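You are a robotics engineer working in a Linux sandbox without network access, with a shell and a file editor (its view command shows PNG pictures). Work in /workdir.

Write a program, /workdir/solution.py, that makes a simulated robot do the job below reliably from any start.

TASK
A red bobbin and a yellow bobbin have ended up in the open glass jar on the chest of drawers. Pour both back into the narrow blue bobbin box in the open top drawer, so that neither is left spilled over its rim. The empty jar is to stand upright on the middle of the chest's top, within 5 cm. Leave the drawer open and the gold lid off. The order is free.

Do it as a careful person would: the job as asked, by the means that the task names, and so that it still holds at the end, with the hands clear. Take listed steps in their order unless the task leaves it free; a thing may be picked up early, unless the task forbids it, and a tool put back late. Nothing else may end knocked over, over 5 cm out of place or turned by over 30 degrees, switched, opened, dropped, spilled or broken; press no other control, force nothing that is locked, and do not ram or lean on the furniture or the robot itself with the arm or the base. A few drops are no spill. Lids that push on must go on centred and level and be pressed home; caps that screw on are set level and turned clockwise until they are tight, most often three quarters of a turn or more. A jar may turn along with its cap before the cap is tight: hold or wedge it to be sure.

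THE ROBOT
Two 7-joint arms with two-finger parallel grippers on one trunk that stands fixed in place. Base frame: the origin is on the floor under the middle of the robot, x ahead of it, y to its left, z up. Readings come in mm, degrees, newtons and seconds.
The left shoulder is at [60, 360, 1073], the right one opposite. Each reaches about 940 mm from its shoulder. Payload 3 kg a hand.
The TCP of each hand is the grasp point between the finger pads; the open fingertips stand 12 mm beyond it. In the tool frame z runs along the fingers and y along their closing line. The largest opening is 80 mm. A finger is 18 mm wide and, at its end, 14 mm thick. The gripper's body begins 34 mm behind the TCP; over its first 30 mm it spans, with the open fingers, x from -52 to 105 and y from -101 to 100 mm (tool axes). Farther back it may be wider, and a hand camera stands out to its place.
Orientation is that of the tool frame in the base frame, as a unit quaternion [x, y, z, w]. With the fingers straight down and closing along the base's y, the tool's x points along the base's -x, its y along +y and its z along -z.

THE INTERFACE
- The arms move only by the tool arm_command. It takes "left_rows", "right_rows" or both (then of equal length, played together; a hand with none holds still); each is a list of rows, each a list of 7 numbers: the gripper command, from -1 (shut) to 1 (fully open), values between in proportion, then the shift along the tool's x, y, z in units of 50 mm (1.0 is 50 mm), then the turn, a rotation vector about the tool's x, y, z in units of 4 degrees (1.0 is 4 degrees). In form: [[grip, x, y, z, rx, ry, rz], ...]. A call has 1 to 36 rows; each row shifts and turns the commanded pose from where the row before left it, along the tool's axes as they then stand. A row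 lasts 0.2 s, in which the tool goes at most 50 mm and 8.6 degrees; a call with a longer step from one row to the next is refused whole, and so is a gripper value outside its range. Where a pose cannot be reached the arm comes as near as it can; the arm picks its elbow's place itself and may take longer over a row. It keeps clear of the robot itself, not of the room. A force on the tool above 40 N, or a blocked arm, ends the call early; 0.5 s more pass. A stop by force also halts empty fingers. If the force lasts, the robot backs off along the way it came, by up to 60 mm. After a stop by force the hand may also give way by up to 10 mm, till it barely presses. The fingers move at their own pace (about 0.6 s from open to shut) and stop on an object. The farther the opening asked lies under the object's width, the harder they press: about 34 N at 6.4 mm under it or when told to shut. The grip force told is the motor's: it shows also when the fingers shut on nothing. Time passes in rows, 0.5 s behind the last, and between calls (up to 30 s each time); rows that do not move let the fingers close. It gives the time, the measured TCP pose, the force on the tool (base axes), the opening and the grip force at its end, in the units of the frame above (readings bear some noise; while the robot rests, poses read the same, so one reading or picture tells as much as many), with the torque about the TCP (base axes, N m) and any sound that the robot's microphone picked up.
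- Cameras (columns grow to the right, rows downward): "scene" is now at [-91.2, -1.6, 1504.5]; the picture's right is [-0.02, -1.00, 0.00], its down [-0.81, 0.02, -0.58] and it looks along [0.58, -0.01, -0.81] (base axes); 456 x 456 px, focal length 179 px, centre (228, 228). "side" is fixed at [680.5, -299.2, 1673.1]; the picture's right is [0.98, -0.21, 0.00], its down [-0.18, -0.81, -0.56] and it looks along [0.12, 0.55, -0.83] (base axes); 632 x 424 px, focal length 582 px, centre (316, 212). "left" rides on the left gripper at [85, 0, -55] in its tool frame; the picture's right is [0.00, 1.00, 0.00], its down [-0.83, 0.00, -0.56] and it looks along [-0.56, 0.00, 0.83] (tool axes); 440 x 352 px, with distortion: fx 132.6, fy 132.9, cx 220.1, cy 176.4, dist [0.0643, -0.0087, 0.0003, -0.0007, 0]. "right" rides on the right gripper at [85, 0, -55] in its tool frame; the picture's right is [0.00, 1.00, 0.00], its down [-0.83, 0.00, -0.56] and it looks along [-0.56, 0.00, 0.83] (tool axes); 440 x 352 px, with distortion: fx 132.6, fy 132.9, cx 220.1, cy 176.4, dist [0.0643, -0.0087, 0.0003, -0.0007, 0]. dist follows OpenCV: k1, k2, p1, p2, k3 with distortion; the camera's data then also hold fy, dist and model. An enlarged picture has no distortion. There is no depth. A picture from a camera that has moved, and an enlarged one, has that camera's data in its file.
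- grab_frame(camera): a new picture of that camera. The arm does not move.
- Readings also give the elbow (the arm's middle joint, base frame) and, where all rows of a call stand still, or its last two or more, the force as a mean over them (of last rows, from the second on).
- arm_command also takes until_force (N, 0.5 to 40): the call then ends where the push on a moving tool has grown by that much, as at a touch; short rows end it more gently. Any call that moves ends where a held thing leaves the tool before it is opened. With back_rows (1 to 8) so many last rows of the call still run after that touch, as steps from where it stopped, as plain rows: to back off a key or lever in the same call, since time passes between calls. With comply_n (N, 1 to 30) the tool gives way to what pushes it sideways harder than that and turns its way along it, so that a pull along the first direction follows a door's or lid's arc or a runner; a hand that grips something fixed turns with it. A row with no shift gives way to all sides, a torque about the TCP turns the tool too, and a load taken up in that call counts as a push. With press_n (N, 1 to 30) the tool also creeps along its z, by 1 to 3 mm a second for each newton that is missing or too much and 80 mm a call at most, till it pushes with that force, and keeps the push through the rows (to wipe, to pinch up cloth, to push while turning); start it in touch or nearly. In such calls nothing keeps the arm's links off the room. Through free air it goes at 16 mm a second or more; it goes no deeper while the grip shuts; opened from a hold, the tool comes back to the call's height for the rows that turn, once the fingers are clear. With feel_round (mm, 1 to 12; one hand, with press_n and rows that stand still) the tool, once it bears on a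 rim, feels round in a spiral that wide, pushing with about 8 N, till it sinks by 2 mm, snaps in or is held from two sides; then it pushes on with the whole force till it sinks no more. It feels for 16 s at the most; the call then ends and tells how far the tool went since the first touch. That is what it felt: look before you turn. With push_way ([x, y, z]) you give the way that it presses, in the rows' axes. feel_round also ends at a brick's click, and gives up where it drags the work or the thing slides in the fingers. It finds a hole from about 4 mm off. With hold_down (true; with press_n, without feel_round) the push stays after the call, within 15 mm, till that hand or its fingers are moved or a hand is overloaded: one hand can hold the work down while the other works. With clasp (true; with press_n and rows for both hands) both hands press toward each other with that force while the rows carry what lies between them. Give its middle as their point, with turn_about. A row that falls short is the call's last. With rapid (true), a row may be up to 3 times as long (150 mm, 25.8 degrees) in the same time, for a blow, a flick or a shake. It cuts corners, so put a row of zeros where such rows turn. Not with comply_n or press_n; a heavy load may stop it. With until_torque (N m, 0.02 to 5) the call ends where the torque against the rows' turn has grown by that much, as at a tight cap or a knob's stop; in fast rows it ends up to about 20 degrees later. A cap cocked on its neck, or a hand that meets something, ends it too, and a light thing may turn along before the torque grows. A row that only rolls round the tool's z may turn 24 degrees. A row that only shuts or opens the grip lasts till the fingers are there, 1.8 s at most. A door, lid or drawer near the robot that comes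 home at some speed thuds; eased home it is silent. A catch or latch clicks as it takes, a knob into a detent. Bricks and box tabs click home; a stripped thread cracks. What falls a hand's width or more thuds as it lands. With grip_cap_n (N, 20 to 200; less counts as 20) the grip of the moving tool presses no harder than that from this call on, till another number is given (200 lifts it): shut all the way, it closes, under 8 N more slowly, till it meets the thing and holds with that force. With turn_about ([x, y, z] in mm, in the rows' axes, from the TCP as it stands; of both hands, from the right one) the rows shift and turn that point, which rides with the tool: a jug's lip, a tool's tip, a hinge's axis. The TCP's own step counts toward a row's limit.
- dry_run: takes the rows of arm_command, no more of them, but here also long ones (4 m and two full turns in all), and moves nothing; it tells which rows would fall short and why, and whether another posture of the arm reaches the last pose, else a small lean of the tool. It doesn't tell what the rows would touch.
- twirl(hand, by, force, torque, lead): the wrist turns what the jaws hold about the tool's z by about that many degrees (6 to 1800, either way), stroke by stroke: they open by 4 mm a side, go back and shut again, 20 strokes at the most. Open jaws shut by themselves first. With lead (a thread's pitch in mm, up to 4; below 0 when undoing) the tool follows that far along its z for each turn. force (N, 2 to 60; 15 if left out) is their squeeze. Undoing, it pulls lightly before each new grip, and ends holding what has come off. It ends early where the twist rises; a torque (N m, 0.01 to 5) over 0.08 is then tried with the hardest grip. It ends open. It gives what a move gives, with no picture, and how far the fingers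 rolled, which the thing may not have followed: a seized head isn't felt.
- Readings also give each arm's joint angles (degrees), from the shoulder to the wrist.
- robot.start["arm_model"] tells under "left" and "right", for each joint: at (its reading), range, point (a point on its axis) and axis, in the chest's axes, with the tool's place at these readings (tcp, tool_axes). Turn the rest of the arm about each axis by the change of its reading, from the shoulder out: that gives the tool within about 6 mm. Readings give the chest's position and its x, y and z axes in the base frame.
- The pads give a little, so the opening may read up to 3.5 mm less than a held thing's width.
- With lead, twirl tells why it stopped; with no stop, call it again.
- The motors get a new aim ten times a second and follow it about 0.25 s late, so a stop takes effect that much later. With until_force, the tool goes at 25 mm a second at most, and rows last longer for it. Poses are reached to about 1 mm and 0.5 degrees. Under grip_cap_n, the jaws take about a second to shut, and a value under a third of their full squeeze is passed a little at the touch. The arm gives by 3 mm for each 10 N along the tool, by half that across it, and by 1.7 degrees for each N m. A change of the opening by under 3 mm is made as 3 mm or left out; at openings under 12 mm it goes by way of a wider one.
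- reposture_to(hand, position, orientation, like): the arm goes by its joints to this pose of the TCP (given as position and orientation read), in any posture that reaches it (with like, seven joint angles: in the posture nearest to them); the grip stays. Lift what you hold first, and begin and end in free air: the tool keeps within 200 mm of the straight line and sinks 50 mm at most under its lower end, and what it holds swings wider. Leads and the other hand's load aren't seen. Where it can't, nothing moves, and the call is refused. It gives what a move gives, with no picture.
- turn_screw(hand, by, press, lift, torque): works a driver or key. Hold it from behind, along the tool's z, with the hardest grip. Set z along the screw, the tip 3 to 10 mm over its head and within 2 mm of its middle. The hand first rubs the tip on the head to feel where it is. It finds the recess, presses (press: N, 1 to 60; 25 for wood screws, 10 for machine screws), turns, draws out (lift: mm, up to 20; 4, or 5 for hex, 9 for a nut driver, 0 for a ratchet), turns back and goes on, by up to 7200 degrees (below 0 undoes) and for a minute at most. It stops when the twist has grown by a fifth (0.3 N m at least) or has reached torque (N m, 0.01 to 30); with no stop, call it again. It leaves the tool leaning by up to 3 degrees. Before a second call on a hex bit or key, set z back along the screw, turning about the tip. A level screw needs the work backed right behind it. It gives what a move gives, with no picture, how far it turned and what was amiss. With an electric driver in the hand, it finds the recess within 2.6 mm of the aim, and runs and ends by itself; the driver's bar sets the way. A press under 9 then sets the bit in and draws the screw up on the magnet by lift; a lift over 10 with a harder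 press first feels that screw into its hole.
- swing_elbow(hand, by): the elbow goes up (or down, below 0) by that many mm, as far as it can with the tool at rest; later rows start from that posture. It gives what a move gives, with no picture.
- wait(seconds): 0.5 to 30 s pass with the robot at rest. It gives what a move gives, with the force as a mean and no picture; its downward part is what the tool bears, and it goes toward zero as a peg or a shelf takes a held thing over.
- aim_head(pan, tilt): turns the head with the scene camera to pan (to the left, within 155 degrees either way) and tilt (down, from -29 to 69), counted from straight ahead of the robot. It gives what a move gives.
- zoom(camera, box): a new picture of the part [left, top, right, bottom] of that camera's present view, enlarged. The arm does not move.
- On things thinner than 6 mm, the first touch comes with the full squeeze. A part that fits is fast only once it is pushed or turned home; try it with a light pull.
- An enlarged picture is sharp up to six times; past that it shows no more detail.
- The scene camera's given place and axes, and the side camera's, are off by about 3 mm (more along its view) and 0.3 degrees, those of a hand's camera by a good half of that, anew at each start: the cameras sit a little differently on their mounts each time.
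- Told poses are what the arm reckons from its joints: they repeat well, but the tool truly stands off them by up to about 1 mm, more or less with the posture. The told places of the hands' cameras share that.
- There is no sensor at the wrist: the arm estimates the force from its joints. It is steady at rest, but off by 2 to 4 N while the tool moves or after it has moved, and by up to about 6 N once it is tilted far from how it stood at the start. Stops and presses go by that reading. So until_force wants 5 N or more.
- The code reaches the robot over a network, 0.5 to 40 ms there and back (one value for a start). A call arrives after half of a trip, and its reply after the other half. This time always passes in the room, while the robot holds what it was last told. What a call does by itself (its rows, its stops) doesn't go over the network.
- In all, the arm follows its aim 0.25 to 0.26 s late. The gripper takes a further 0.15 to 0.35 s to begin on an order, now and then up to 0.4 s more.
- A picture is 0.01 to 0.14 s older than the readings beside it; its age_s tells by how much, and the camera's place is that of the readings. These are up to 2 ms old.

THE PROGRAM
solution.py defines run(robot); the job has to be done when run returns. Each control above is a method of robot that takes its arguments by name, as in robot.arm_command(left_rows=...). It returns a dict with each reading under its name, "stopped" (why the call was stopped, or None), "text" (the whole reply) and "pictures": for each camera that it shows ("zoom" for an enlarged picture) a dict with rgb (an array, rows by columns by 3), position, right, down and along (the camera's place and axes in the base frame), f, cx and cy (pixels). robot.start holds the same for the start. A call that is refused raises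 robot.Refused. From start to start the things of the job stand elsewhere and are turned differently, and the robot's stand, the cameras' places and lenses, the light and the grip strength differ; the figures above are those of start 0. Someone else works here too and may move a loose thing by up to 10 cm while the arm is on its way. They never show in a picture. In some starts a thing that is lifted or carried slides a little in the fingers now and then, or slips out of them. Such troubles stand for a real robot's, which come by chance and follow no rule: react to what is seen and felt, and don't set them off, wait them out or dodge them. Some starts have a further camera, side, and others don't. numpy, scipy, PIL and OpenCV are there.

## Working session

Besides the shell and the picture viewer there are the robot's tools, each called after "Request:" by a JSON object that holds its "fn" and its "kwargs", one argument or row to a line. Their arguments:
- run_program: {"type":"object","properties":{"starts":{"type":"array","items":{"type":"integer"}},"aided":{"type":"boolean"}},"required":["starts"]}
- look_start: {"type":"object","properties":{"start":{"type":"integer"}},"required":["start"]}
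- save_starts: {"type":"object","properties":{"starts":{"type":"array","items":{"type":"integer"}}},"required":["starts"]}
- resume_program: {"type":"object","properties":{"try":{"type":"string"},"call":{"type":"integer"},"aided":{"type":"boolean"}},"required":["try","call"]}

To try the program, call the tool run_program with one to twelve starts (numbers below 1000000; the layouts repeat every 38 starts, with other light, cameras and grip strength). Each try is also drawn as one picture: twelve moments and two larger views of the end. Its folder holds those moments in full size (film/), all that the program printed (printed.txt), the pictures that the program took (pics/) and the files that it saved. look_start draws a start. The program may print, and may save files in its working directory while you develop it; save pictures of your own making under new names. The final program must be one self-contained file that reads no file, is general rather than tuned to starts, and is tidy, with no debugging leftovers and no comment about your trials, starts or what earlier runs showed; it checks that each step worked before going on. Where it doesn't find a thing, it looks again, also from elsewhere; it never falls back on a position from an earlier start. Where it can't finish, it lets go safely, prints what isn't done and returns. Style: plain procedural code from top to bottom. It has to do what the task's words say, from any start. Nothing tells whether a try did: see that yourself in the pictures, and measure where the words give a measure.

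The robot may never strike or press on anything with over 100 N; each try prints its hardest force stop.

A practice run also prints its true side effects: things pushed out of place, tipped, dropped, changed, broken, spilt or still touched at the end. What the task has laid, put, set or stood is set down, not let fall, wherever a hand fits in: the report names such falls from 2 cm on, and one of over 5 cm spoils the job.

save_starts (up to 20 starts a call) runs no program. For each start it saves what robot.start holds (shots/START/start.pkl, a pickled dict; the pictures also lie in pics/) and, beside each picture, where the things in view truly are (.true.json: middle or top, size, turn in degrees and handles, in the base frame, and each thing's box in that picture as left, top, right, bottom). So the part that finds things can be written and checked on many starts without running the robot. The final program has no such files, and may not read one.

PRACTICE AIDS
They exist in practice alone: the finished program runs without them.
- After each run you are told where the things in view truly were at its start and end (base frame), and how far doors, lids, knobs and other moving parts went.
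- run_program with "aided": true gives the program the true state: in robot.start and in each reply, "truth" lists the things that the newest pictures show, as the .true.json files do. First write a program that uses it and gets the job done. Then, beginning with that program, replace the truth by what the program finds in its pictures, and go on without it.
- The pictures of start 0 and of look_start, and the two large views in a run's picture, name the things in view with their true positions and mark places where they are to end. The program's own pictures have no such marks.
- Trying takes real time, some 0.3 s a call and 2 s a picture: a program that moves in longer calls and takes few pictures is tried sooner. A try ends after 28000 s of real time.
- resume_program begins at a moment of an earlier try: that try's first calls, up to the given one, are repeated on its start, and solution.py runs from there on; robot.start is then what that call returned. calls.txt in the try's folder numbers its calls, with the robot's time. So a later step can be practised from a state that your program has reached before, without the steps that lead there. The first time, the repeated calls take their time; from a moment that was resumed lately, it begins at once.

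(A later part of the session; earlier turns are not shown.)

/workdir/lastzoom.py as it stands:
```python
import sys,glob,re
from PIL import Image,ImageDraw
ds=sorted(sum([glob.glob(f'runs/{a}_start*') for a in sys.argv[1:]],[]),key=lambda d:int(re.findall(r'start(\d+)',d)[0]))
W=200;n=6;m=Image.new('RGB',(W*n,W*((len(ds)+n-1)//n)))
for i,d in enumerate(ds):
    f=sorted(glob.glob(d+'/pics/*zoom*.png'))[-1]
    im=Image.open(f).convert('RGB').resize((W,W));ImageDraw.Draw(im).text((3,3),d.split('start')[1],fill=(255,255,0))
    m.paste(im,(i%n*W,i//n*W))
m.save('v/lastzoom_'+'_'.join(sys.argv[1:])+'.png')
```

View /workdir/v/lastzoom_056.png

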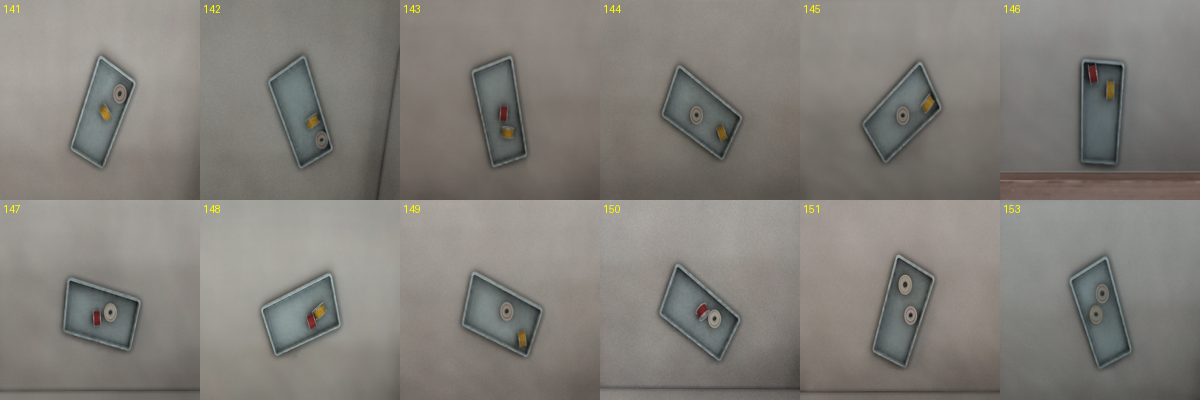

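View /workdir/runs/056_start150/film.png

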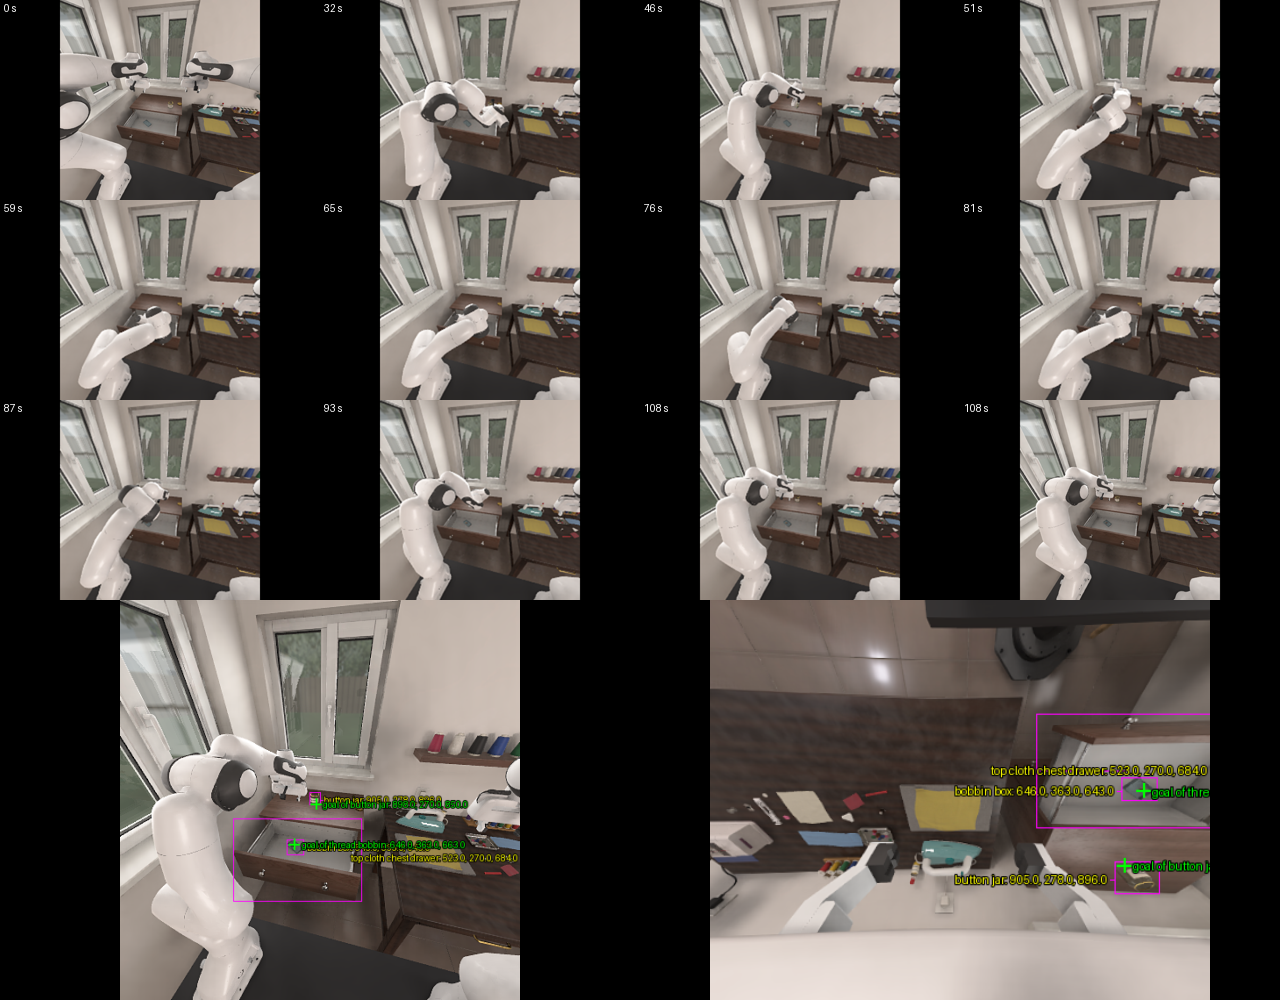

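Request:
{"fn": "run_program", "kwargs": {
  "starts": [154,155,156,158,159,160,161,163,164,165,167,168]
}}

```text
start 154: the program ran to its end; ended at 125 s after 64 calls; force stops 0; side effects: none; picture: runs/057_start154/film.png
truly, at the start (base frame, mm): button jar middle [700.0, 112.0, 896.0], turned -90.0 degrees; bobbin box top [503.0, 370.0, 638.0], turned 23.0 degrees; cloth chest top top [798.0, 270.0, 850.0], turned -90.0 degrees; thread bobbin middle [700.0, 125.0, 860.0], turned -90.0 degrees; bobbin box middle [503.0, 370.0, 643.0], turned 23.0 degrees; thread bobbin middle [700.0, 99.0, 860.0], turned -90.0 degrees; jar lid middle [800.0, -8.0, 857.0], turned -90.0 degrees
truly, at the end (base frame, mm): button jar middle [793.0, 268.0, 896.0], turned -90.0 degrees; bobbin box top [503.0, 370.0, 638.0], turned 23.0 degrees; cloth chest top top [798.0, 270.0, 850.0], turned -90.0 degrees; thread bobbin middle [489.0, 344.0, 649.0], turned -67.0 degrees; bobbin box middle [503.0, 370.0, 643.0], turned 23.0 degrees; thread bobbin middle [502.0, 382.0, 645.0], turned 63.0 degrees; top cloth chest drawer middle [423.0, 270.0, 684.0], slid to 310.0 (shut 0.0, open 313.0)
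truly, parts that move: top cloth chest drawer slides from 0 (shut) to 313 (open) mm: 310 at the start, 310 to 310 on the way, 310 at the end; middle cloth chest drawer slides from 0 (shut) to 313 (open) mm: 0 at the start, 0 to 0 on the way, 0 at the end

start 155: the program ran to its end; ended at 103 s after 48 calls; force stops 0; side effects: none; picture: runs/057_start155/film.png
truly, at the start (base frame, mm): button jar middle [700.0, 82.0, 896.0], turned -90.0 degrees; bobbin box top [500.0, 356.0, 638.0], turned 129.0 degrees; cloth chest top top [798.0, 270.0, 850.0], turned -90.0 degrees; thread bobbin middle [700.0, 95.0, 860.0], turned -90.0 degrees; bobbin box middle [500.0, 356.0, 643.0], turned 129.0 degrees; thread bobbin middle [700.0, 69.0, 860.0], turned -90.0 degrees; jar lid middle [800.0, -38.0, 857.0], turned -90.0 degrees
truly, at the end (base frame, mm): button jar middle [799.0, 265.0, 896.0], turned -90.0 degrees; bobbin box top [500.0, 356.0, 638.0], turned 129.0 degrees; cloth chest top top [798.0, 270.0, 850.0], turned -90.0 degrees; thread bobbin middle [492.0, 378.0, 645.0], turned 0.0 degrees; bobbin box middle [500.0, 356.0, 643.0], turned 129.0 degrees; thread bobbin middle [514.0, 358.0, 650.0], turned 93.0 degrees; top cloth chest drawer middle [423.0, 270.0, 684.0], slid to 310.0 (shut 0.0, open 313.0)
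truly, parts that move: top cloth chest drawer slides from 0 (shut) to 313 (open) mm: 310 at the start, 310 to 310 on the way, 310 at the end; middle cloth chest drawer slides from 0 (shut) to 313 (open) mm: 0 at the start, 0 to 0 on the way, 0 at the end

start 156: the program ran to its end; ended at 103 s after 49 calls; force stops 0; side effects: none; picture: runs/057_start156/film.png
truly, at the start (base frame, mm): button jar middle [750.0, 118.0, 896.0], turned -90.0 degrees; bobbin box top [557.0, 351.0, 638.0], turned -84.0 degrees; cloth chest top top [848.0, 270.0, 850.0], turned -90.0 degrees; thread bobbin middle [750.0, 131.0, 860.0], turned -90.0 degrees; bobbin box middle [557.0, 351.0, 643.0], turned -84.0 degrees; thread bobbin middle [750.0, 105.0, 860.0], turned -90.0 degrees
truly, at the end (base frame, mm): button jar middle [849.0, 269.0, 896.0], turned -91.0 degrees; bobbin box top [557.0, 351.0, 638.0], turned -84.0 degrees; cloth chest top top [848.0, 270.0, 850.0], turned -90.0 degrees; thread bobbin middle [559.0, 342.0, 645.0], turned 36.0 degrees; bobbin box middle [557.0, 351.0, 643.0], turned -84.0 degrees; thread bobbin middle [568.0, 394.0, 649.0], turned -107.0 degrees; top cloth chest drawer middle [473.0, 270.0, 684.0], slid to 310.0 (shut 0.0, open 313.0)
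truly, parts that move: top cloth chest drawer slides from 0 (shut) to 313 (open) mm: 310 at the start, 310 to 310 on the way, 310 at the end; middle cloth chest drawer slides from 0 (shut) to 313 (open) mm: 0 at the start, 0 to 0 on the way, 0 at the end

start 158: the program ran to its end; ended at 110 s after 46 calls; force stops 0; side effects: none; picture: runs/057_start158/film.png
truly, at the start (base frame, mm): button jar middle [780.0, 150.0, 896.0], turned -90.0 degrees; bobbin box top [561.0, 287.0, 638.0], turned 7.0 degrees; cloth chest top top [848.0, 270.0, 850.0], turned -90.0 degrees; thread bobbin middle [780.0, 163.0, 860.0], turned -90.0 degrees; bobbin box middle [561.0, 287.0, 643.0], turned 7.0 degrees; thread bobbin middle [780.0, 137.0, 860.0], turned -90.0 degrees; jar lid middle [880.0, 30.0, 857.0], turned -90.0 degrees
truly, at the end (base frame, mm): button jar middle [848.0, 260.0, 896.0], turned -88.0 degrees; bobbin box top [561.0, 287.0, 638.0], turned 7.0 degrees; cloth chest top top [848.0, 270.0, 850.0], turned -90.0 degrees; thread bobbin middle [523.0, 284.0, 645.0], turned 133.0 degrees; bobbin box middle [561.0, 287.0, 643.0], turned 7.0 degrees; thread bobbin middle [554.0, 289.0, 645.0], turned 39.0 degrees; top cloth chest drawer middle [473.0, 270.0, 684.0], slid to 310.0 (shut 0.0, open 313.0); jar lid middle [880.0, 30.0, 857.0], turned -90.0 degrees
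truly, parts that move: top cloth chest drawer slides from 0 (shut) to 313 (open) mm: 310 at the start, 310 to 310 on the way, 310 at the end; middle cloth chest drawer slides from 0 (shut) to 313 (open) mm: 0 at the start, 0 to 0 on the way, 0 at the end

start 159: the program ran to its end; ended at 103 s after 46 calls; force stops 0; side effects: none; picture: runs/057_start159/film.png
truly, at the start (base frame, mm): button jar middle [743.0, 150.0, 896.0], turned -90.0 degrees; bobbin box top [609.0, 290.0, 638.0], turned 161.0 degrees; cloth chest top top [898.0, 270.0, 850.0], turned -90.0 degrees; thread bobbin middle [743.0, 163.0, 860.0], turned -90.0 degrees; bobbin box middle [609.0, 290.0, 643.0], turned 161.0 degrees; thread bobbin middle [743.0, 137.0, 860.0], turned -90.0 degrees
truly, at the end (base frame, mm): button jar middle [903.0, 277.0, 896.0], turned -91.0 degrees; bobbin box top [609.0, 290.0, 638.0], turned 161.0 degrees; cloth chest top top [898.0, 270.0, 850.0], turned -90.0 degrees; thread bobbin middle [608.0, 287.0, 645.0], turned 77.0 degrees; bobbin box middle [609.0, 290.0, 643.0], turned 161.0 degrees; thread bobbin middle [574.0, 323.0, 650.0], turned 154.0 degrees; top cloth chest drawer middle [522.0, 270.0, 684.0], slid to 310.0 (shut 0.0, open 313.0); jar lid middle [843.0, 30.0, 857.0], turned -90.0 degrees
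truly, parts that move: top cloth chest drawer slides from 0 (shut) to 313 (open) mm: 310 at the start, 310 to 310 on the way, 310 at the end; middle cloth chest drawer slides from 0 (shut) to 313 (open) mm: 0 at the start, 0 to 0 on the way, 0 at the end

start 160: the program ran to its end; ended at 106 s after 49 calls; force stops 0; side effects: none; picture: runs/057_start160/film.png
truly, at the start (base frame, mm): button jar middle [618.0, 150.0, 896.0], turned -90.0 degrees; bobbin box top [502.0, 377.0, 638.0], turned 117.0 degrees; cloth chest top top [798.0, 270.0, 850.0], turned -90.0 degrees; thread bobbin middle [618.0, 163.0, 860.0], turned -90.0 degrees; bobbin box middle [502.0, 377.0, 643.0], turned 117.0 degrees; thread bobbin middle [618.0, 137.0, 860.0], turned -90.0 degrees; jar lid middle [718.0, 30.0, 857.0], turned -90.0 degrees
truly, at the end (base frame, mm): button jar middle [801.0, 267.0, 896.0], turned -90.0 degrees; bobbin box top [502.0, 377.0, 638.0], turned 117.0 degrees; cloth chest top top [798.0, 270.0, 850.0], turned -90.0 degrees; thread bobbin middle [517.0, 385.0, 645.0], turned 106.0 degrees; bobbin box middle [502.0, 377.0, 643.0], turned 117.0 degrees; thread bobbin middle [484.0, 380.0, 650.0], turned -87.0 degrees; top cloth chest drawer middle [423.0, 270.0, 684.0], slid to 310.0 (shut 0.0, open 313.0); jar lid middle [718.0, 30.0, 857.0], turned -90.0 degrees
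truly, parts that move: top cloth chest drawer slides from 0 (shut) to 313 (open) mm: 310 at the start, 310 to 310 on the way, 310 at the end; middle cloth chest drawer slides from 0 (shut) to 313 (open) mm: 0 at the start, 0 to 0 on the way, 0 at the end

start 161: the program ran to its end; ended at 107 s after 50 calls; force stops 0; side effects: none; picture: runs/057_start161/film.png
truly, at the start (base frame, mm): button jar middle [717.0, 150.0, 896.0], turned -90.0 degrees; bobbin box top [535.0, 333.0, 638.0], turned 62.0 degrees; cloth chest top top [848.0, 270.0, 850.0], turned -90.0 degrees; thread bobbin middle [717.0, 163.0, 860.0], turned -90.0 degrees; bobbin box middle [535.0, 333.0, 643.0], turned 62.0 degrees; thread bobbin middle [717.0, 137.0, 860.0], turned -90.0 degrees; jar lid middle [817.0, 30.0, 857.0], turned -90.0 degrees
truly, at the end (base frame, mm): button jar middle [851.0, 270.0, 896.0], turned -90.0 degrees; bobbin box top [535.0, 333.0, 638.0], turned 62.0 degrees; cloth chest top top [848.0, 270.0, 850.0], turned -90.0 degrees; thread bobbin middle [531.0, 338.0, 645.0], turned 44.0 degrees; bobbin box middle [535.0, 333.0, 643.0], turned 62.0 degrees; thread bobbin middle [528.0, 356.0, 650.0], turned -6.0 degrees; top cloth chest drawer middle [472.0, 270.0, 684.0], slid to 310.0 (shut 0.0, open 313.0); jar lid middle [817.0, 30.0, 857.0], turned -90.0 degrees
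truly, parts that move: top cloth chest drawer slides from 0 (shut) to 313 (open) mm: 310 at the start, 310 to 310 on the way, 310 at the end; middle cloth chest drawer slides from 0 (shut) to 313 (open) mm: 0 at the start, 0 to 0 on the way, 0 at the end

start 163: the program ran to its end; ended at 106 s after 48 calls; force stops 0; side effects: none; picture: runs/057_start163/film.png
truly, at the start (base frame, mm): button jar middle [700.0, 112.0, 896.0], turned -90.0 degrees; bobbin box top [467.0, 373.0, 638.0], turned -64.0 degrees; cloth chest top top [798.0, 270.0, 850.0], turned -90.0 degrees; bobbin box middle [467.0, 373.0, 643.0], turned -64.0 degrees; thread bobbin middle [700.0, 99.0, 860.0], turned -90.0 degrees; jar lid middle [800.0, -8.0, 857.0], turned -90.0 degrees
truly, at the end (base frame, mm): button jar middle [796.0, 271.0, 896.0], turned -90.0 degrees; bobbin box top [467.0, 373.0, 638.0], turned -64.0 degrees; cloth chest top top [798.0, 270.0, 850.0], turned -90.0 degrees; thread bobbin middle [470.0, 376.0, 645.0], turned 50.0 degrees; bobbin box middle [467.0, 373.0, 643.0], turned -64.0 degrees; thread bobbin middle [467.0, 396.0, 645.0], turned 107.0 degrees; top cloth chest drawer middle [423.0, 270.0, 684.0], slid to 310.0 (shut 0.0, open 313.0)
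truly, parts that move: top cloth chest drawer slides from 0 (shut) to 313 (open) mm: 310 at the start, 310 to 310 on the way, 310 at the end; middle cloth chest drawer slides from 0 (shut) to 313 (open) mm: 0 at the start, 0 to 0 on the way, 0 at the end

start 164: the program ran to its end; ended at 110 s after 54 calls; force stops 0; side effects: none; picture: runs/057_start164/film.png
truly, at the start (base frame, mm): button jar middle [619.0, 200.0, 896.0], turned -90.0 degrees; bobbin box top [463.0, 430.0, 638.0], turned 64.0 degrees; cloth chest top top [798.0, 320.0, 850.0], turned -90.0 degrees; thread bobbin middle [619.0, 213.0, 860.0], turned -90.0 degrees; bobbin box middle [463.0, 430.0, 643.0], turned 64.0 degrees; thread bobbin middle [619.0, 187.0, 860.0], turned -90.0 degrees; jar lid middle [719.0, 80.0, 857.0], turned -90.0 degrees
truly, at the end (base frame, mm): button jar middle [807.0, 325.0, 896.0], turned -90.0 degrees; bobbin box top [463.0, 430.0, 638.0], turned 64.0 degrees; cloth chest top top [798.0, 320.0, 850.0], turned -90.0 degrees; thread bobbin middle [459.0, 413.0, 645.0], turned 88.0 degrees; bobbin box middle [463.0, 430.0, 643.0], turned 64.0 degrees; thread bobbin middle [473.0, 446.0, 645.0], turned -8.0 degrees; top cloth chest drawer middle [422.0, 320.0, 684.0], slid to 310.0 (shut 0.0, open 313.0); jar lid middle [719.0, 80.0, 857.0], turned -90.0 degrees
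truly, parts that move: top cloth chest drawer slides from 0 (shut) to 313 (open) mm: 310 at the start, 310 to 310 on the way, 310 at the end; middle cloth chest drawer slides from 0 (shut) to 313 (open) mm: 0 at the start, 0 to 0 on the way, 0 at the end

start 165: the program ran to its end; ended at 104 s after 48 calls; force stops 0; side effects: none; picture: runs/057_start165/film.png
truly, at the start (base frame, mm): button jar middle [750.0, 69.0, 896.0], turned -90.0 degrees; bobbin box top [500.0, 309.0, 638.0], turned -120.0 degrees; cloth chest top top [848.0, 270.0, 850.0], turned -90.0 degrees; thread bobbin middle [750.0, 82.0, 860.0], turned -90.0 degrees; bobbin box middle [500.0, 309.0, 643.0], turned -120.0 degrees; thread bobbin middle [750.0, 56.0, 860.0], turned -90.0 degrees
truly, at the end (base frame, mm): button jar middle [850.0, 273.0, 896.0], turned -90.0 degrees; bobbin box top [500.0, 309.0, 638.0], turned -120.0 degrees; cloth chest top top [848.0, 270.0, 850.0], turned -90.0 degrees; thread bobbin middle [531.0, 332.0, 650.0], turned -34.0 degrees; bobbin box middle [500.0, 309.0, 643.0], turned -120.0 degrees; thread bobbin middle [489.0, 325.0, 649.0], turned -39.0 degrees; top cloth chest drawer middle [473.0, 270.0, 684.0], slid to 310.0 (shut 0.0, open 313.0)
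truly, parts that move: top cloth chest drawer slides from 0 (shut) to 313 (open) mm: 310 at the start, 310 to 310 on the way, 310 at the end; middle cloth chest drawer slides from 0 (shut) to 313 (open) mm: 0 at the start, 0 to 0 on the way, 0 at the end

start 167: the program ran to its end; ended at 115 s after 60 calls; force stops 0; side effects: none; picture: runs/057_start167/film.png
truly, at the start (base frame, mm): button jar middle [700.0, 64.0, 896.0], turned -90.0 degrees; bobbin box top [496.0, 360.0, 638.0], turned -89.0 degrees; cloth chest top top [798.0, 270.0, 850.0], turned -90.0 degrees; thread bobbin middle [700.0, 77.0, 860.0], turned -90.0 degrees; bobbin box middle [496.0, 360.0, 643.0], turned -89.0 degrees; thread bobbin middle [700.0, 51.0, 860.0], turned -90.0 degrees; jar lid middle [800.0, -56.0, 857.0], turned -90.0 degrees
truly, at the end (base frame, mm): button jar middle [802.0, 267.0, 896.0], turned -90.0 degrees; bobbin box top [496.0, 360.0, 638.0], turned -89.0 degrees; cloth chest top top [798.0, 270.0, 850.0], turned -90.0 degrees; thread bobbin middle [474.0, 363.0, 649.0], turned -88.0 degrees; bobbin box middle [496.0, 360.0, 643.0], turned -89.0 degrees; thread bobbin middle [492.0, 365.0, 645.0], turned -2.0 degrees; top cloth chest drawer middle [422.0, 270.0, 684.0], slid to 310.0 (shut 0.0, open 313.0)
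truly, parts that move: top cloth chest drawer slides from 0 (shut) to 313 (open) mm: 310 at the start, 310 to 310 on the way, 310 at the end; middle cloth chest drawer slides from 0 (shut) to 313 (open) mm: 0 at the start, 0 to 0 on the way, 0 at the end

start 168: the program ran to its end; ended at 105 s after 50 calls; force stops 0; side effects: none; picture: runs/057_start168/film.png
truly, at the start (base frame, mm): button jar middle [718.0, 150.0, 896.0], turned -90.0 degrees; bobbin box top [541.0, 285.0, 638.0], turned 42.0 degrees; cloth chest top top [848.0, 270.0, 850.0], turned -90.0 degrees; thread bobbin middle [718.0, 163.0, 860.0], turned -90.0 degrees; bobbin box middle [541.0, 285.0, 643.0], turned 42.0 degrees; thread bobbin middle [718.0, 137.0, 860.0], turned -90.0 degrees; jar lid middle [818.0, 30.0, 857.0], turned -90.0 degrees
truly, at the end (base frame, mm): button jar middle [851.0, 276.0, 896.0], turned -91.0 degrees; bobbin box top [541.0, 285.0, 638.0], turned 42.0 degrees; cloth chest top top [848.0, 270.0, 850.0], turned -90.0 degrees; thread bobbin middle [529.0, 290.0, 645.0], turned -40.0 degrees; bobbin box middle [541.0, 285.0, 643.0], turned 42.0 degrees; thread bobbin middle [542.0, 305.0, 649.0], turned -72.0 degrees; top cloth chest drawer middle [473.0, 270.0, 684.0], slid to 310.0 (shut 0.0, open 313.0); jar lid middle [818.0, 30.0, 857.0], turned -90.0 degrees
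truly, parts that move: top cloth chest drawer slides from 0 (shut) to 313 (open) mm: 310 at the start, 310 to 310 on the way, 310 at the end; middle cloth chest drawer slides from 0 (shut) to 313 (open) mm: 0 at the start, 0 to 0 on the way, 0 at the end
```

Request:
{"fn": "run_program", "kwargs": {
  "starts": [169,170,266,271,276,280,285,286,287,288,289,290]
}}

```text
start 169: the program ran to its end; ended at 104 s after 48 calls; force stops 0; side effects: none; picture: runs/058_start169/film.png
truly, at the start (base frame, mm): button jar middle [684.0, 200.0, 896.0], turned -90.0 degrees; bobbin box top [518.0, 411.0, 638.0], turned 93.0 degrees; cloth chest top top [848.0, 320.0, 850.0], turned -90.0 degrees; thread bobbin middle [684.0, 213.0, 860.0], turned -90.0 degrees; bobbin box middle [518.0, 411.0, 643.0], turned 93.0 degrees; thread bobbin middle [684.0, 187.0, 860.0], turned -90.0 degrees
truly, at the end (base frame, mm): button jar middle [847.0, 319.0, 896.0], turned -90.0 degrees; bobbin box top [518.0, 411.0, 638.0], turned 93.0 degrees; cloth chest top top [848.0, 320.0, 850.0], turned -90.0 degrees; thread bobbin middle [510.0, 428.0, 645.0], turned -60.0 degrees; bobbin box middle [518.0, 411.0, 643.0], turned 93.0 degrees; thread bobbin middle [511.0, 449.0, 645.0], turned 17.0 degrees; top cloth chest drawer middle [473.0, 320.0, 684.0], slid to 310.0 (shut 0.0, open 313.0); jar lid middle [784.0, 80.0, 857.0], turned -90.0 degrees
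truly, parts that move: top cloth chest drawer slides from 0 (shut) to 313 (open) mm: 310 at the start, 310 to 310 on the way, 310 at the end; middle cloth chest drawer slides from 0 (shut) to 313 (open) mm: 0 at the start, 0 to 0 on the way, 0 at the end

start 170: the program ran to its end; ended at 103 s after 48 calls; force stops 0; side effects: none; picture: runs/058_start170/film.png
truly, at the start (base frame, mm): button jar middle [750.0, 94.0, 896.0], turned -90.0 degrees; bobbin box top [566.0, 350.0, 638.0], turned 82.0 degrees; cloth chest top top [848.0, 270.0, 850.0], turned -90.0 degrees; thread bobbin middle [750.0, 107.0, 860.0], turned -90.0 degrees; bobbin box middle [566.0, 350.0, 643.0], turned 82.0 degrees; thread bobbin middle [750.0, 81.0, 860.0], turned -90.0 degrees; jar lid middle [850.0, -26.0, 857.0], turned -90.0 degrees
truly, at the end (base frame, mm): button jar middle [849.0, 269.0, 896.0], turned -90.0 degrees; bobbin box top [566.0, 350.0, 638.0], turned 82.0 degrees; cloth chest top top [848.0, 270.0, 850.0], turned -90.0 degrees; thread bobbin middle [558.0, 329.0, 645.0], turned 5.0 degrees; bobbin box middle [566.0, 350.0, 643.0], turned 82.0 degrees; thread bobbin middle [565.0, 368.0, 650.0], turned 116.0 degrees; top cloth chest drawer middle [473.0, 270.0, 684.0], slid to 310.0 (shut 0.0, open 313.0)
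truly, parts that move: top cloth chest drawer slides from 0 (shut) to 313 (open) mm: 310 at the start, 310 to 310 on the way, 310 at the end; middle cloth chest drawer slides from 0 (shut) to 313 (open) mm: 0 at the start, 0 to 0 on the way, 0 at the end

start 266: the program ran to its end; ended at 104 s after 50 calls; force stops 0; side effects: none; picture: runs/058_start266/film.png
truly, at the start (base frame, mm): button jar middle [700.0, 108.0, 896.0], turned -90.0 degrees; bobbin box top [568.0, 292.0, 638.0], turned 93.0 degrees; cloth chest top top [798.0, 270.0, 850.0], turned -90.0 degrees; bobbin box middle [568.0, 292.0, 643.0], turned 93.0 degrees; thread bobbin middle [700.0, 95.0, 860.0], turned -90.0 degrees
truly, at the end (base frame, mm): button jar middle [799.0, 272.0, 896.0], turned -90.0 degrees; bobbin box top [568.0, 292.0, 638.0], turned 93.0 degrees; cloth chest top top [798.0, 270.0, 850.0], turned -90.0 degrees; thread bobbin middle [565.0, 285.0, 645.0], turned 39.0 degrees; bobbin box middle [568.0, 292.0, 643.0], turned 93.0 degrees; thread bobbin middle [583.0, 318.0, 650.0], turned 93.0 degrees; top cloth chest drawer middle [423.0, 270.0, 684.0], slid to 310.0 (shut 0.0, open 313.0); jar lid middle [800.0, -12.0, 857.0], turned -90.0 degrees
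truly, parts that move: top cloth chest drawer slides from 0 (shut) to 313 (open) mm: 310 at the start, 310 to 310 on the way, 310 at the end; middle cloth chest drawer slides from 0 (shut) to 313 (open) mm: 0 at the start, 0 to 0 on the way, 0 at the end

start 271: the program ran to its end; ended at 114 s after 46 calls; force stops 0; side effects: none; picture: runs/058_start271/film.png
truly, at the start (base frame, mm): button jar middle [767.0, 150.0, 896.0], turned -90.0 degrees; bobbin box top [545.0, 418.0, 638.0], turned -52.0 degrees; cloth chest top top [898.0, 270.0, 850.0], turned -90.0 degrees; thread bobbin middle [767.0, 163.0, 860.0], turned -90.0 degrees; bobbin box middle [545.0, 418.0, 643.0], turned -52.0 degrees; thread bobbin middle [767.0, 137.0, 860.0], turned -90.0 degrees; jar lid middle [867.0, 30.0, 857.0], turned -90.0 degrees; second window handle middle [444.0, 779.0, 1424.0], turned to 0.0 degrees (shut 0.0, open 90.0)
truly, at the end (base frame, mm): button jar middle [904.0, 269.0, 896.0], turned -96.0 degrees; bobbin box top [545.0, 418.0, 638.0], turned -52.0 degrees; cloth chest top top [898.0, 270.0, 850.0], turned -90.0 degrees; thread bobbin middle [569.0, 405.0, 650.0], turned 175.0 degrees; bobbin box middle [545.0, 418.0, 643.0], turned -52.0 degrees; thread bobbin middle [554.0, 381.0, 645.0], turned -129.0 degrees; top cloth chest drawer middle [523.0, 270.0, 684.0], slid to 310.0 (shut 0.0, open 313.0)
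truly, parts that move: second window handle turns from 0 (shut) to 90 (open) degrees: 0 at the start, 0 to 0 on the way, 0 at the end; top cloth chest drawer slides from 0 (shut) to 313 (open) mm: 310 at the start, 310 to 310 on the way, 310 at the end; middle cloth chest drawer slides from 0 (shut) to 313 (open) mm: 0 at the start, 0 to 0 on the way, 0 at the end

start 276: the program ran to its end; ended at 104 s after 50 calls; force stops 0; side effects: none; picture: runs/058_start276/film.png
truly, at the start (base frame, mm): button jar middle [809.0, 150.0, 896.0], turned -90.0 degrees; bobbin box top [716.0, 319.0, 638.0], turned 1.0 degrees; cloth chest top top [948.0, 270.0, 850.0], turned -90.0 degrees; thread bobbin middle [809.0, 163.0, 860.0], turned -90.0 degrees; bobbin box middle [716.0, 319.0, 643.0], turned 1.0 degrees; thread bobbin middle [809.0, 137.0, 860.0], turned -90.0 degrees
truly, at the end (base frame, mm): button jar middle [948.0, 268.0, 896.0], turned -90.0 degrees; bobbin box top [716.0, 319.0, 638.0], turned 1.0 degrees; cloth chest top top [948.0, 270.0, 850.0], turned -90.0 degrees; thread bobbin middle [723.0, 313.0, 650.0], turned -176.0 degrees; bobbin box middle [716.0, 319.0, 643.0], turned 1.0 degrees; thread bobbin middle [757.0, 318.0, 645.0], turned -124.0 degrees; top cloth chest drawer middle [572.0, 270.0, 684.0], slid to 310.0 (shut 0.0, open 313.0); jar lid middle [909.0, 30.0, 857.0], turned -90.0 degrees
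truly, parts that move: top cloth chest drawer slides from 0 (shut) to 313 (open) mm: 310 at the start, 310 to 310 on the way, 310 at the end; middle cloth chest drawer slides from 0 (shut) to 313 (open) mm: 0 at the start, 0 to 0 on the way, 0 at the end

start 280: the program ran to its end; ended at 402 s after 197 calls; force stops 1, the hardest at 40 N; side effects: none; picture: runs/058_start280/film.png
truly, at the start (base frame, mm): button jar middle [700.0, 120.0, 896.0], turned -90.0 degrees; bobbin box top [470.0, 436.0, 638.0], turned -53.0 degrees; cloth chest top top [798.0, 270.0, 850.0], turned -90.0 degrees; thread bobbin middle [700.0, 133.0, 860.0], turned -90.0 degrees; bobbin box middle [470.0, 436.0, 643.0], turned -53.0 degrees; thread bobbin middle [700.0, 107.0, 860.0], turned -90.0 degrees; jar lid middle [800.0, 0.0, 857.0], turned -90.0 degrees
truly, at the end (base frame, mm): button jar middle [794.0, 264.0, 896.0], turned -98.0 degrees; bobbin box top [470.0, 436.0, 638.0], turned -53.0 degrees; cloth chest top top [798.0, 270.0, 850.0], turned -90.0 degrees; thread bobbin middle [499.0, 416.0, 645.0], turned 174.0 degrees; bobbin box middle [470.0, 436.0, 643.0], turned -53.0 degrees; thread bobbin middle [464.0, 420.0, 650.0], turned -37.0 degrees; top cloth chest drawer middle [422.0, 270.0, 684.0], slid to 310.0 (shut 0.0, open 313.0)
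truly, parts that move: top cloth chest drawer slides from 0 (shut) to 313 (open) mm: 310 at the start, 310 to 310 on the way, 310 at the end; middle cloth chest drawer slides from 0 (shut) to 313 (open) mm: 0 at the start, 0 to 0 on the way, 0 at the end
Setback: no bobbin is in the fingers
Setback: no bobbin is in the fingers

start 285: the program ran to its end; ended at 297 s after 139 calls; force stops 0; side effects: none; picture: runs/058_start285/film.png
truly, at the start (base frame, mm): button jar middle [719.0, 150.0, 896.0], turned -90.0 degrees; bobbin box top [559.0, 431.0, 638.0], turned -151.0 degrees; cloth chest top top [848.0, 270.0, 850.0], turned -90.0 degrees; thread bobbin middle [719.0, 163.0, 860.0], turned -90.0 degrees; bobbin box middle [559.0, 431.0, 643.0], turned -151.0 degrees; thread bobbin middle [719.0, 137.0, 860.0], turned -90.0 degrees; jar lid middle [819.0, 30.0, 857.0], turned -90.0 degrees
truly, at the end (base frame, mm): button jar middle [849.0, 268.0, 896.0], turned -94.0 degrees; bobbin box top [551.0, 423.0, 638.0], turned -150.0 degrees; cloth chest top top [848.0, 270.0, 850.0], turned -90.0 degrees; thread bobbin middle [554.0, 417.0, 650.0], turned 156.0 degrees; bobbin box middle [551.0, 423.0, 643.0], turned -150.0 degrees; thread bobbin middle [574.0, 424.0, 645.0], turned 180.0 degrees; top cloth chest drawer middle [472.0, 270.0, 684.0], slid to 310.0 (shut 0.0, open 313.0)
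truly, parts that move: top cloth chest drawer slides from 0 (shut) to 313 (open) mm: 310 at the start, 310 to 310 on the way, 310 at the end; middle cloth chest drawer slides from 0 (shut) to 313 (open) mm: 0 at the start, 0 to 0 on the way, 0 at the end

start 286: the program ran to its end; ended at 107 s after 49 calls; force stops 0; side effects: none; picture: runs/058_start286/film.png
truly, at the start (base frame, mm): button jar middle [750.0, 66.0, 896.0], turned -90.0 degrees; bobbin box top [626.0, 333.0, 638.0], turned 146.0 degrees; cloth chest top top [848.0, 270.0, 850.0], turned -90.0 degrees; thread bobbin middle [750.0, 79.0, 860.0], turned -90.0 degrees; bobbin box middle [626.0, 333.0, 643.0], turned 146.0 degrees; thread bobbin middle [750.0, 53.0, 860.0], turned -90.0 degrees; jar lid middle [850.0, -54.0, 857.0], turned -90.0 degrees
truly, at the end (base frame, mm): button jar middle [854.0, 273.0, 896.0], turned -83.0 degrees; bobbin box top [626.0, 333.0, 638.0], turned 146.0 degrees; cloth chest top top [848.0, 270.0, 850.0], turned -90.0 degrees; thread bobbin middle [623.0, 356.0, 650.0], turned 56.0 degrees; bobbin box middle [626.0, 333.0, 643.0], turned 146.0 degrees; thread bobbin middle [604.0, 367.0, 645.0], turned -52.0 degrees; top cloth chest drawer middle [473.0, 270.0, 684.0], slid to 310.0 (shut 0.0, open 313.0)
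truly, parts that move: top cloth chest drawer slides from 0 (shut) to 313 (open) mm: 310 at the start, 310 to 310 on the way, 310 at the end; middle cloth chest drawer slides from 0 (shut) to 313 (open) mm: 0 at the start, 0 to 0 on the way, 0 at the end

start 287: the program ran to its end; ended at 106 s after 50 calls; force stops 0; side effects: none; picture: runs/058_start287/film.png
truly, at the start (base frame, mm): button jar middle [668.0, 150.0, 896.0], turned -90.0 degrees; bobbin box top [627.0, 335.0, 638.0], turned 52.0 degrees; cloth chest top top [848.0, 270.0, 850.0], turned -90.0 degrees; thread bobbin middle [668.0, 163.0, 860.0], turned -90.0 degrees; bobbin box middle [627.0, 335.0, 643.0], turned 52.0 degrees; jar lid middle [768.0, 30.0, 857.0], turned -90.0 degrees
truly, at the end (base frame, mm): button jar middle [854.0, 272.0, 896.0], turned -90.0 degrees; bobbin box top [627.0, 335.0, 638.0], turned 52.0 degrees; cloth chest top top [848.0, 270.0, 850.0], turned -90.0 degrees; thread bobbin middle [630.0, 315.0, 650.0], turned -169.0 degrees; bobbin box middle [627.0, 335.0, 643.0], turned 52.0 degrees; thread bobbin middle [604.0, 335.0, 645.0], turned -150.0 degrees; jar lid middle [768.0, 30.0, 857.0], turned -90.0 degrees; top cloth chest drawer middle [472.0, 270.0, 684.0], slid to 310.0 (shut 0.0, open 313.0)
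truly, parts that move: top cloth chest drawer slides from 0 (shut) to 313 (open) mm: 310 at the start, 310 to 310 on the way, 310 at the end; middle cloth chest drawer slides from 0 (shut) to 313 (open) mm: 0 at the start, 0 to 0 on the way, 0 at the end

start 288: the program ran to its end; ended at 104 s after 50 calls; force stops 0; side effects: none; picture: runs/058_start288/film.png
truly, at the start (base frame, mm): button jar middle [789.0, 150.0, 896.0], turned -90.0 degrees; bobbin box top [528.0, 363.0, 638.0], turned 43.0 degrees; cloth chest top top [848.0, 270.0, 850.0], turned -90.0 degrees; thread bobbin middle [789.0, 163.0, 860.0], turned -90.0 degrees; bobbin box middle [528.0, 363.0, 643.0], turned 43.0 degrees; thread bobbin middle [789.0, 137.0, 860.0], turned -90.0 degrees; jar lid middle [889.0, 30.0, 857.0], turned -90.0 degrees
truly, at the end (base frame, mm): button jar middle [853.0, 266.0, 896.0], turned -89.0 degrees; bobbin box top [528.0, 363.0, 638.0], turned 43.0 degrees; cloth chest top top [848.0, 270.0, 850.0], turned -90.0 degrees; thread bobbin middle [514.0, 370.0, 649.0], turned 138.0 degrees; bobbin box middle [528.0, 363.0, 643.0], turned 43.0 degrees; thread bobbin middle [534.0, 385.0, 645.0], turned 97.0 degrees; top cloth chest drawer middle [473.0, 270.0, 684.0], slid to 310.0 (shut 0.0, open 313.0)
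truly, parts that move: top cloth chest drawer slides from 0 (shut) to 313 (open) mm: 310 at the start, 310 to 310 on the way, 310 at the end; middle cloth chest drawer slides from 0 (shut) to 313 (open) mm: 0 at the start, 0 to 0 on the way, 0 at the end

start 289: the program ran to its end; ended at 103 s after 49 calls; force stops 0; side effects: none; picture: runs/058_start289/film.png
truly, at the start (base frame, mm): button jar middle [761.0, 150.0, 896.0], turned -90.0 degrees; bobbin box top [603.0, 405.0, 638.0], turned 87.0 degrees; cloth chest top top [898.0, 270.0, 850.0], turned -90.0 degrees; thread bobbin middle [761.0, 163.0, 860.0], turned -90.0 degrees; bobbin box middle [603.0, 405.0, 643.0], turned 87.0 degrees; thread bobbin middle [761.0, 137.0, 860.0], turned -90.0 degrees; second window handle middle [444.0, 779.0, 1424.0], turned to 0.0 degrees (shut 0.0, open 90.0)
truly, at the end (base frame, mm): button jar middle [906.0, 277.0, 896.0], turned -90.0 degrees; bobbin box top [606.0, 403.0, 638.0], turned 88.0 degrees; cloth chest top top [898.0, 270.0, 850.0], turned -90.0 degrees; thread bobbin middle [606.0, 403.0, 645.0], turned 64.0 degrees; bobbin box middle [606.0, 403.0, 643.0], turned 88.0 degrees; thread bobbin middle [600.0, 422.0, 645.0], turned -172.0 degrees; top cloth chest drawer middle [523.0, 270.0, 684.0], slid to 310.0 (shut 0.0, open 313.0)
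truly, parts that move: second window handle turns from 0 (shut) to 90 (open) degrees: 0 at the start, 0 to 0 on the way, 0 at the end; top cloth chest drawer slides from 0 (shut) to 313 (open) mm: 310 at the start, 310 to 310 on the way, 310 at the end; middle cloth chest drawer slides from 0 (shut) to 313 (open) mm: 0 at the start, 0 to 0 on the way, 0 at the end

start 290: the program ran to its end; ended at 105 s after 48 calls; force stops 0; side effects: none; picture: runs/058_start290/film.png
truly, at the start (base frame, mm): button jar middle [717.0, 150.0, 896.0], turned -90.0 degrees; bobbin box top [560.0, 419.0, 638.0], turned -96.0 degrees; cloth chest top top [848.0, 270.0, 850.0], turned -90.0 degrees; thread bobbin middle [717.0, 163.0, 860.0], turned -90.0 degrees; bobbin box middle [560.0, 419.0, 643.0], turned -96.0 degrees; thread bobbin middle [717.0, 137.0, 860.0], turned -90.0 degrees; jar lid middle [817.0, 30.0, 857.0], turned -90.0 degrees; second window handle middle [394.0, 779.0, 1424.0], turned to 0.0 degrees (shut 0.0, open 90.0)
truly, at the end (base frame, mm): button jar middle [847.0, 264.0, 896.0], turned -90.0 degrees; bobbin box top [560.0, 419.0, 638.0], turned -96.0 degrees; cloth chest top top [848.0, 270.0, 850.0], turned -90.0 degrees; thread bobbin middle [547.0, 464.0, 650.0], turned -91.0 degrees; bobbin box middle [560.0, 419.0, 643.0], turned -96.0 degrees; thread bobbin middle [564.0, 463.0, 645.0], turned 29.0 degrees; top cloth chest drawer middle [473.0, 270.0, 684.0], slid to 310.0 (shut 0.0, open 313.0)
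truly, parts that move: second window handle turns from 0 (shut) to 90 (open) degrees: 0 at the start, 0 to 0 on the way, 0 at the end; top cloth chest drawer slides from 0 (shut) to 313 (open) mm: 310 at the start, 310 to 310 on the way, 310 at the end; middle cloth chest drawer slides from 0 (shut) to 313 (open) mm: 0 at the start, 0 to 0 on the way, 0 at the end
```

```bash
cd /workdir && python3 lastzoom.py 057 058 && cat runs/05[78]_*/printed.txt; cut -c1-220 runs/058_start280/calls.txt | sed -n 40,200p
```

```text
Setback: no bobbin is in the fingers
Setback: no bobbin is in the fingers
40 93.6 s arm_command
41 96.8 s arm_command
42 96.8 s grab_frame
43 98.1 s arm_command
44 100.8 s arm_command
45 100.9 s grab_frame
46 104.4 s reposture_to
47 104.4 s grab_frame
48 104.5 s zoom
49 105.7 s reposture_to
50 105.7 s grab_frame
51 105.8 s zoom
52 106.7 s reposture_to
53 106.7 s grab_frame
54 106.8 s zoom
55 106.8 s zoom
56 109.0 s reposture_to
57 109.0 s grab_frame
58 109.1 s zoom
59 109.2 s zoom
60 123.2 s arm_command
61 126.3 s arm_command
62 127.8 s reposture_to
63 129.3 s reposture_to
64 130.6 s reposture_to
65 131.9 s reposture_to
66 133.2 s reposture_to
67 138.6 s arm_command
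68 141.1 s arm_command
69 142.4 s arm_command
70 148.9 s arm_command
71 150.9 s reposture_to
72 152.3 s reposture_to
73 153.6 s reposture_to
74 154.9 s reposture_to
75 156.3 s reposture_to
76 161.9 s arm_command
77 163.4 s wait
78 164.9 s arm_command
79 167.5 s reposture_to
80 167.5 s grab_frame
81 169.1 s reposture_to
82 169.2 s grab_frame
83 169.2 s zoom
84 171.1 s reposture_to
85 171.1 s grab_frame
86 171.1 s zoom
87 172.8 s reposture_to
88 172.8 s grab_frame
89 172.9 s zoom
90 173.0 s zoom
91 174.5 s reposture_to
92 174.6 s grab_frame
93 174.6 s zoom
94 174.7 s zoom
95 188.8 s arm_command
96 191.1 s arm_command
97 192.8 s reposture_to
98 195.0 s reposture_to
99 196.3 s reposture_to
100 197.7 s reposture_to
101 198.9 s reposture_to
102 204.2 s arm_command
103 206.7 s arm_command
104 208.1 s arm_command
105 213.8 s arm_command
106 215.1 s reposture_to
107 216.4 s reposture_to
108 217.8 s reposture_to
109 219.2 s reposture_to
110 220.6 s reposture_to
111 226.1 s arm_command
112 227.7 s wait
113 228.4 s arm_command
114 231.0 s reposture_to
115 231.0 s grab_frame
116 232.7 s reposture_to
117 232.7 s grab_frame
118 232.8 s zoom
119 233.9 s reposture_to
120 233.9 s grab_frame
121 233.9 s zoom
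122 234.9 s reposture_to
123 234.9 s grab_frame
124 235.0 s zoom
125 235.0 s zoom
126 248.8 s arm_command
127 254.3 s arm_command
128 255.7 s reposture_to
129 257.2 s reposture_to
130 258.6 s reposture_to
131 259.9 s reposture_to
132 266.2 s arm_command
133 268.7 s arm_command
134 270.1 s arm_command
135 276.8 s arm_command
136 278.1 s reposture_to
137 279.4 s reposture_to
138 280.9 s reposture_to
139 282.3 s reposture_to
140 290.0 s arm_command
141 291.5 s arm_command
142 294.1 s arm_command
143 294.1 s grab_frame
144 296.5 s arm_command
145 298.1 s arm_command
146 300.8 s arm_command
147 301.5 s arm_command
148 304.4 s reposture_to
149 304.4 s grab_frame
150 326.8 s reposture_to
151 326.9 s grab_frame
152 326.9 s zoom
153 327.0 s zoom
154 328.9 s arm_command
155 328.9 s grab_frame
156 330.3 s arm_command
157 330.4 s grab_frame
158 332.5 s arm_command
159 332.5 s grab_frame
160 333.3 s arm_command
161 335.1 s arm_command
162 336.5 s arm_command
163 336.5 s grab_frame
164 341.0 s arm_command
165 342.2 s reposture_to
166 343.6 s reposture_to
167 344.9 s reposture_to
168 346.1 s reposture_to
169 348.4 s arm_command
170 348.5 s grab_frame
171 354.6 s arm_command
172 354.7 s grab_frame
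173 359.1 s arm_command
174 364.7 s arm_command
175 366.8 s arm_command
176 369.1 s arm_command
177 371.4 s arm_command
178 372.3 s arm_command
179 375.5 s arm_command
180 375.5 s grab_frame
181 380.9 s arm_command
182 382.3 s reposture_to
183 383.8 s reposture_to
184 385.3 s reposture_to
185 387.6 s arm_command
186 387.6 s grab_frame
187 390.3 s arm_command
188 390.3 s grab_frame
189 391.3 s arm_command
190 394.5 s arm_command
191 394.5 s grab_frame
192 395.8 s arm_command
193 398.5 s arm_command
194 398.5 s grab_frame
195 402.0 s reposture_to
196 402.0 s grab_frame
197 402.1 s zoom
```

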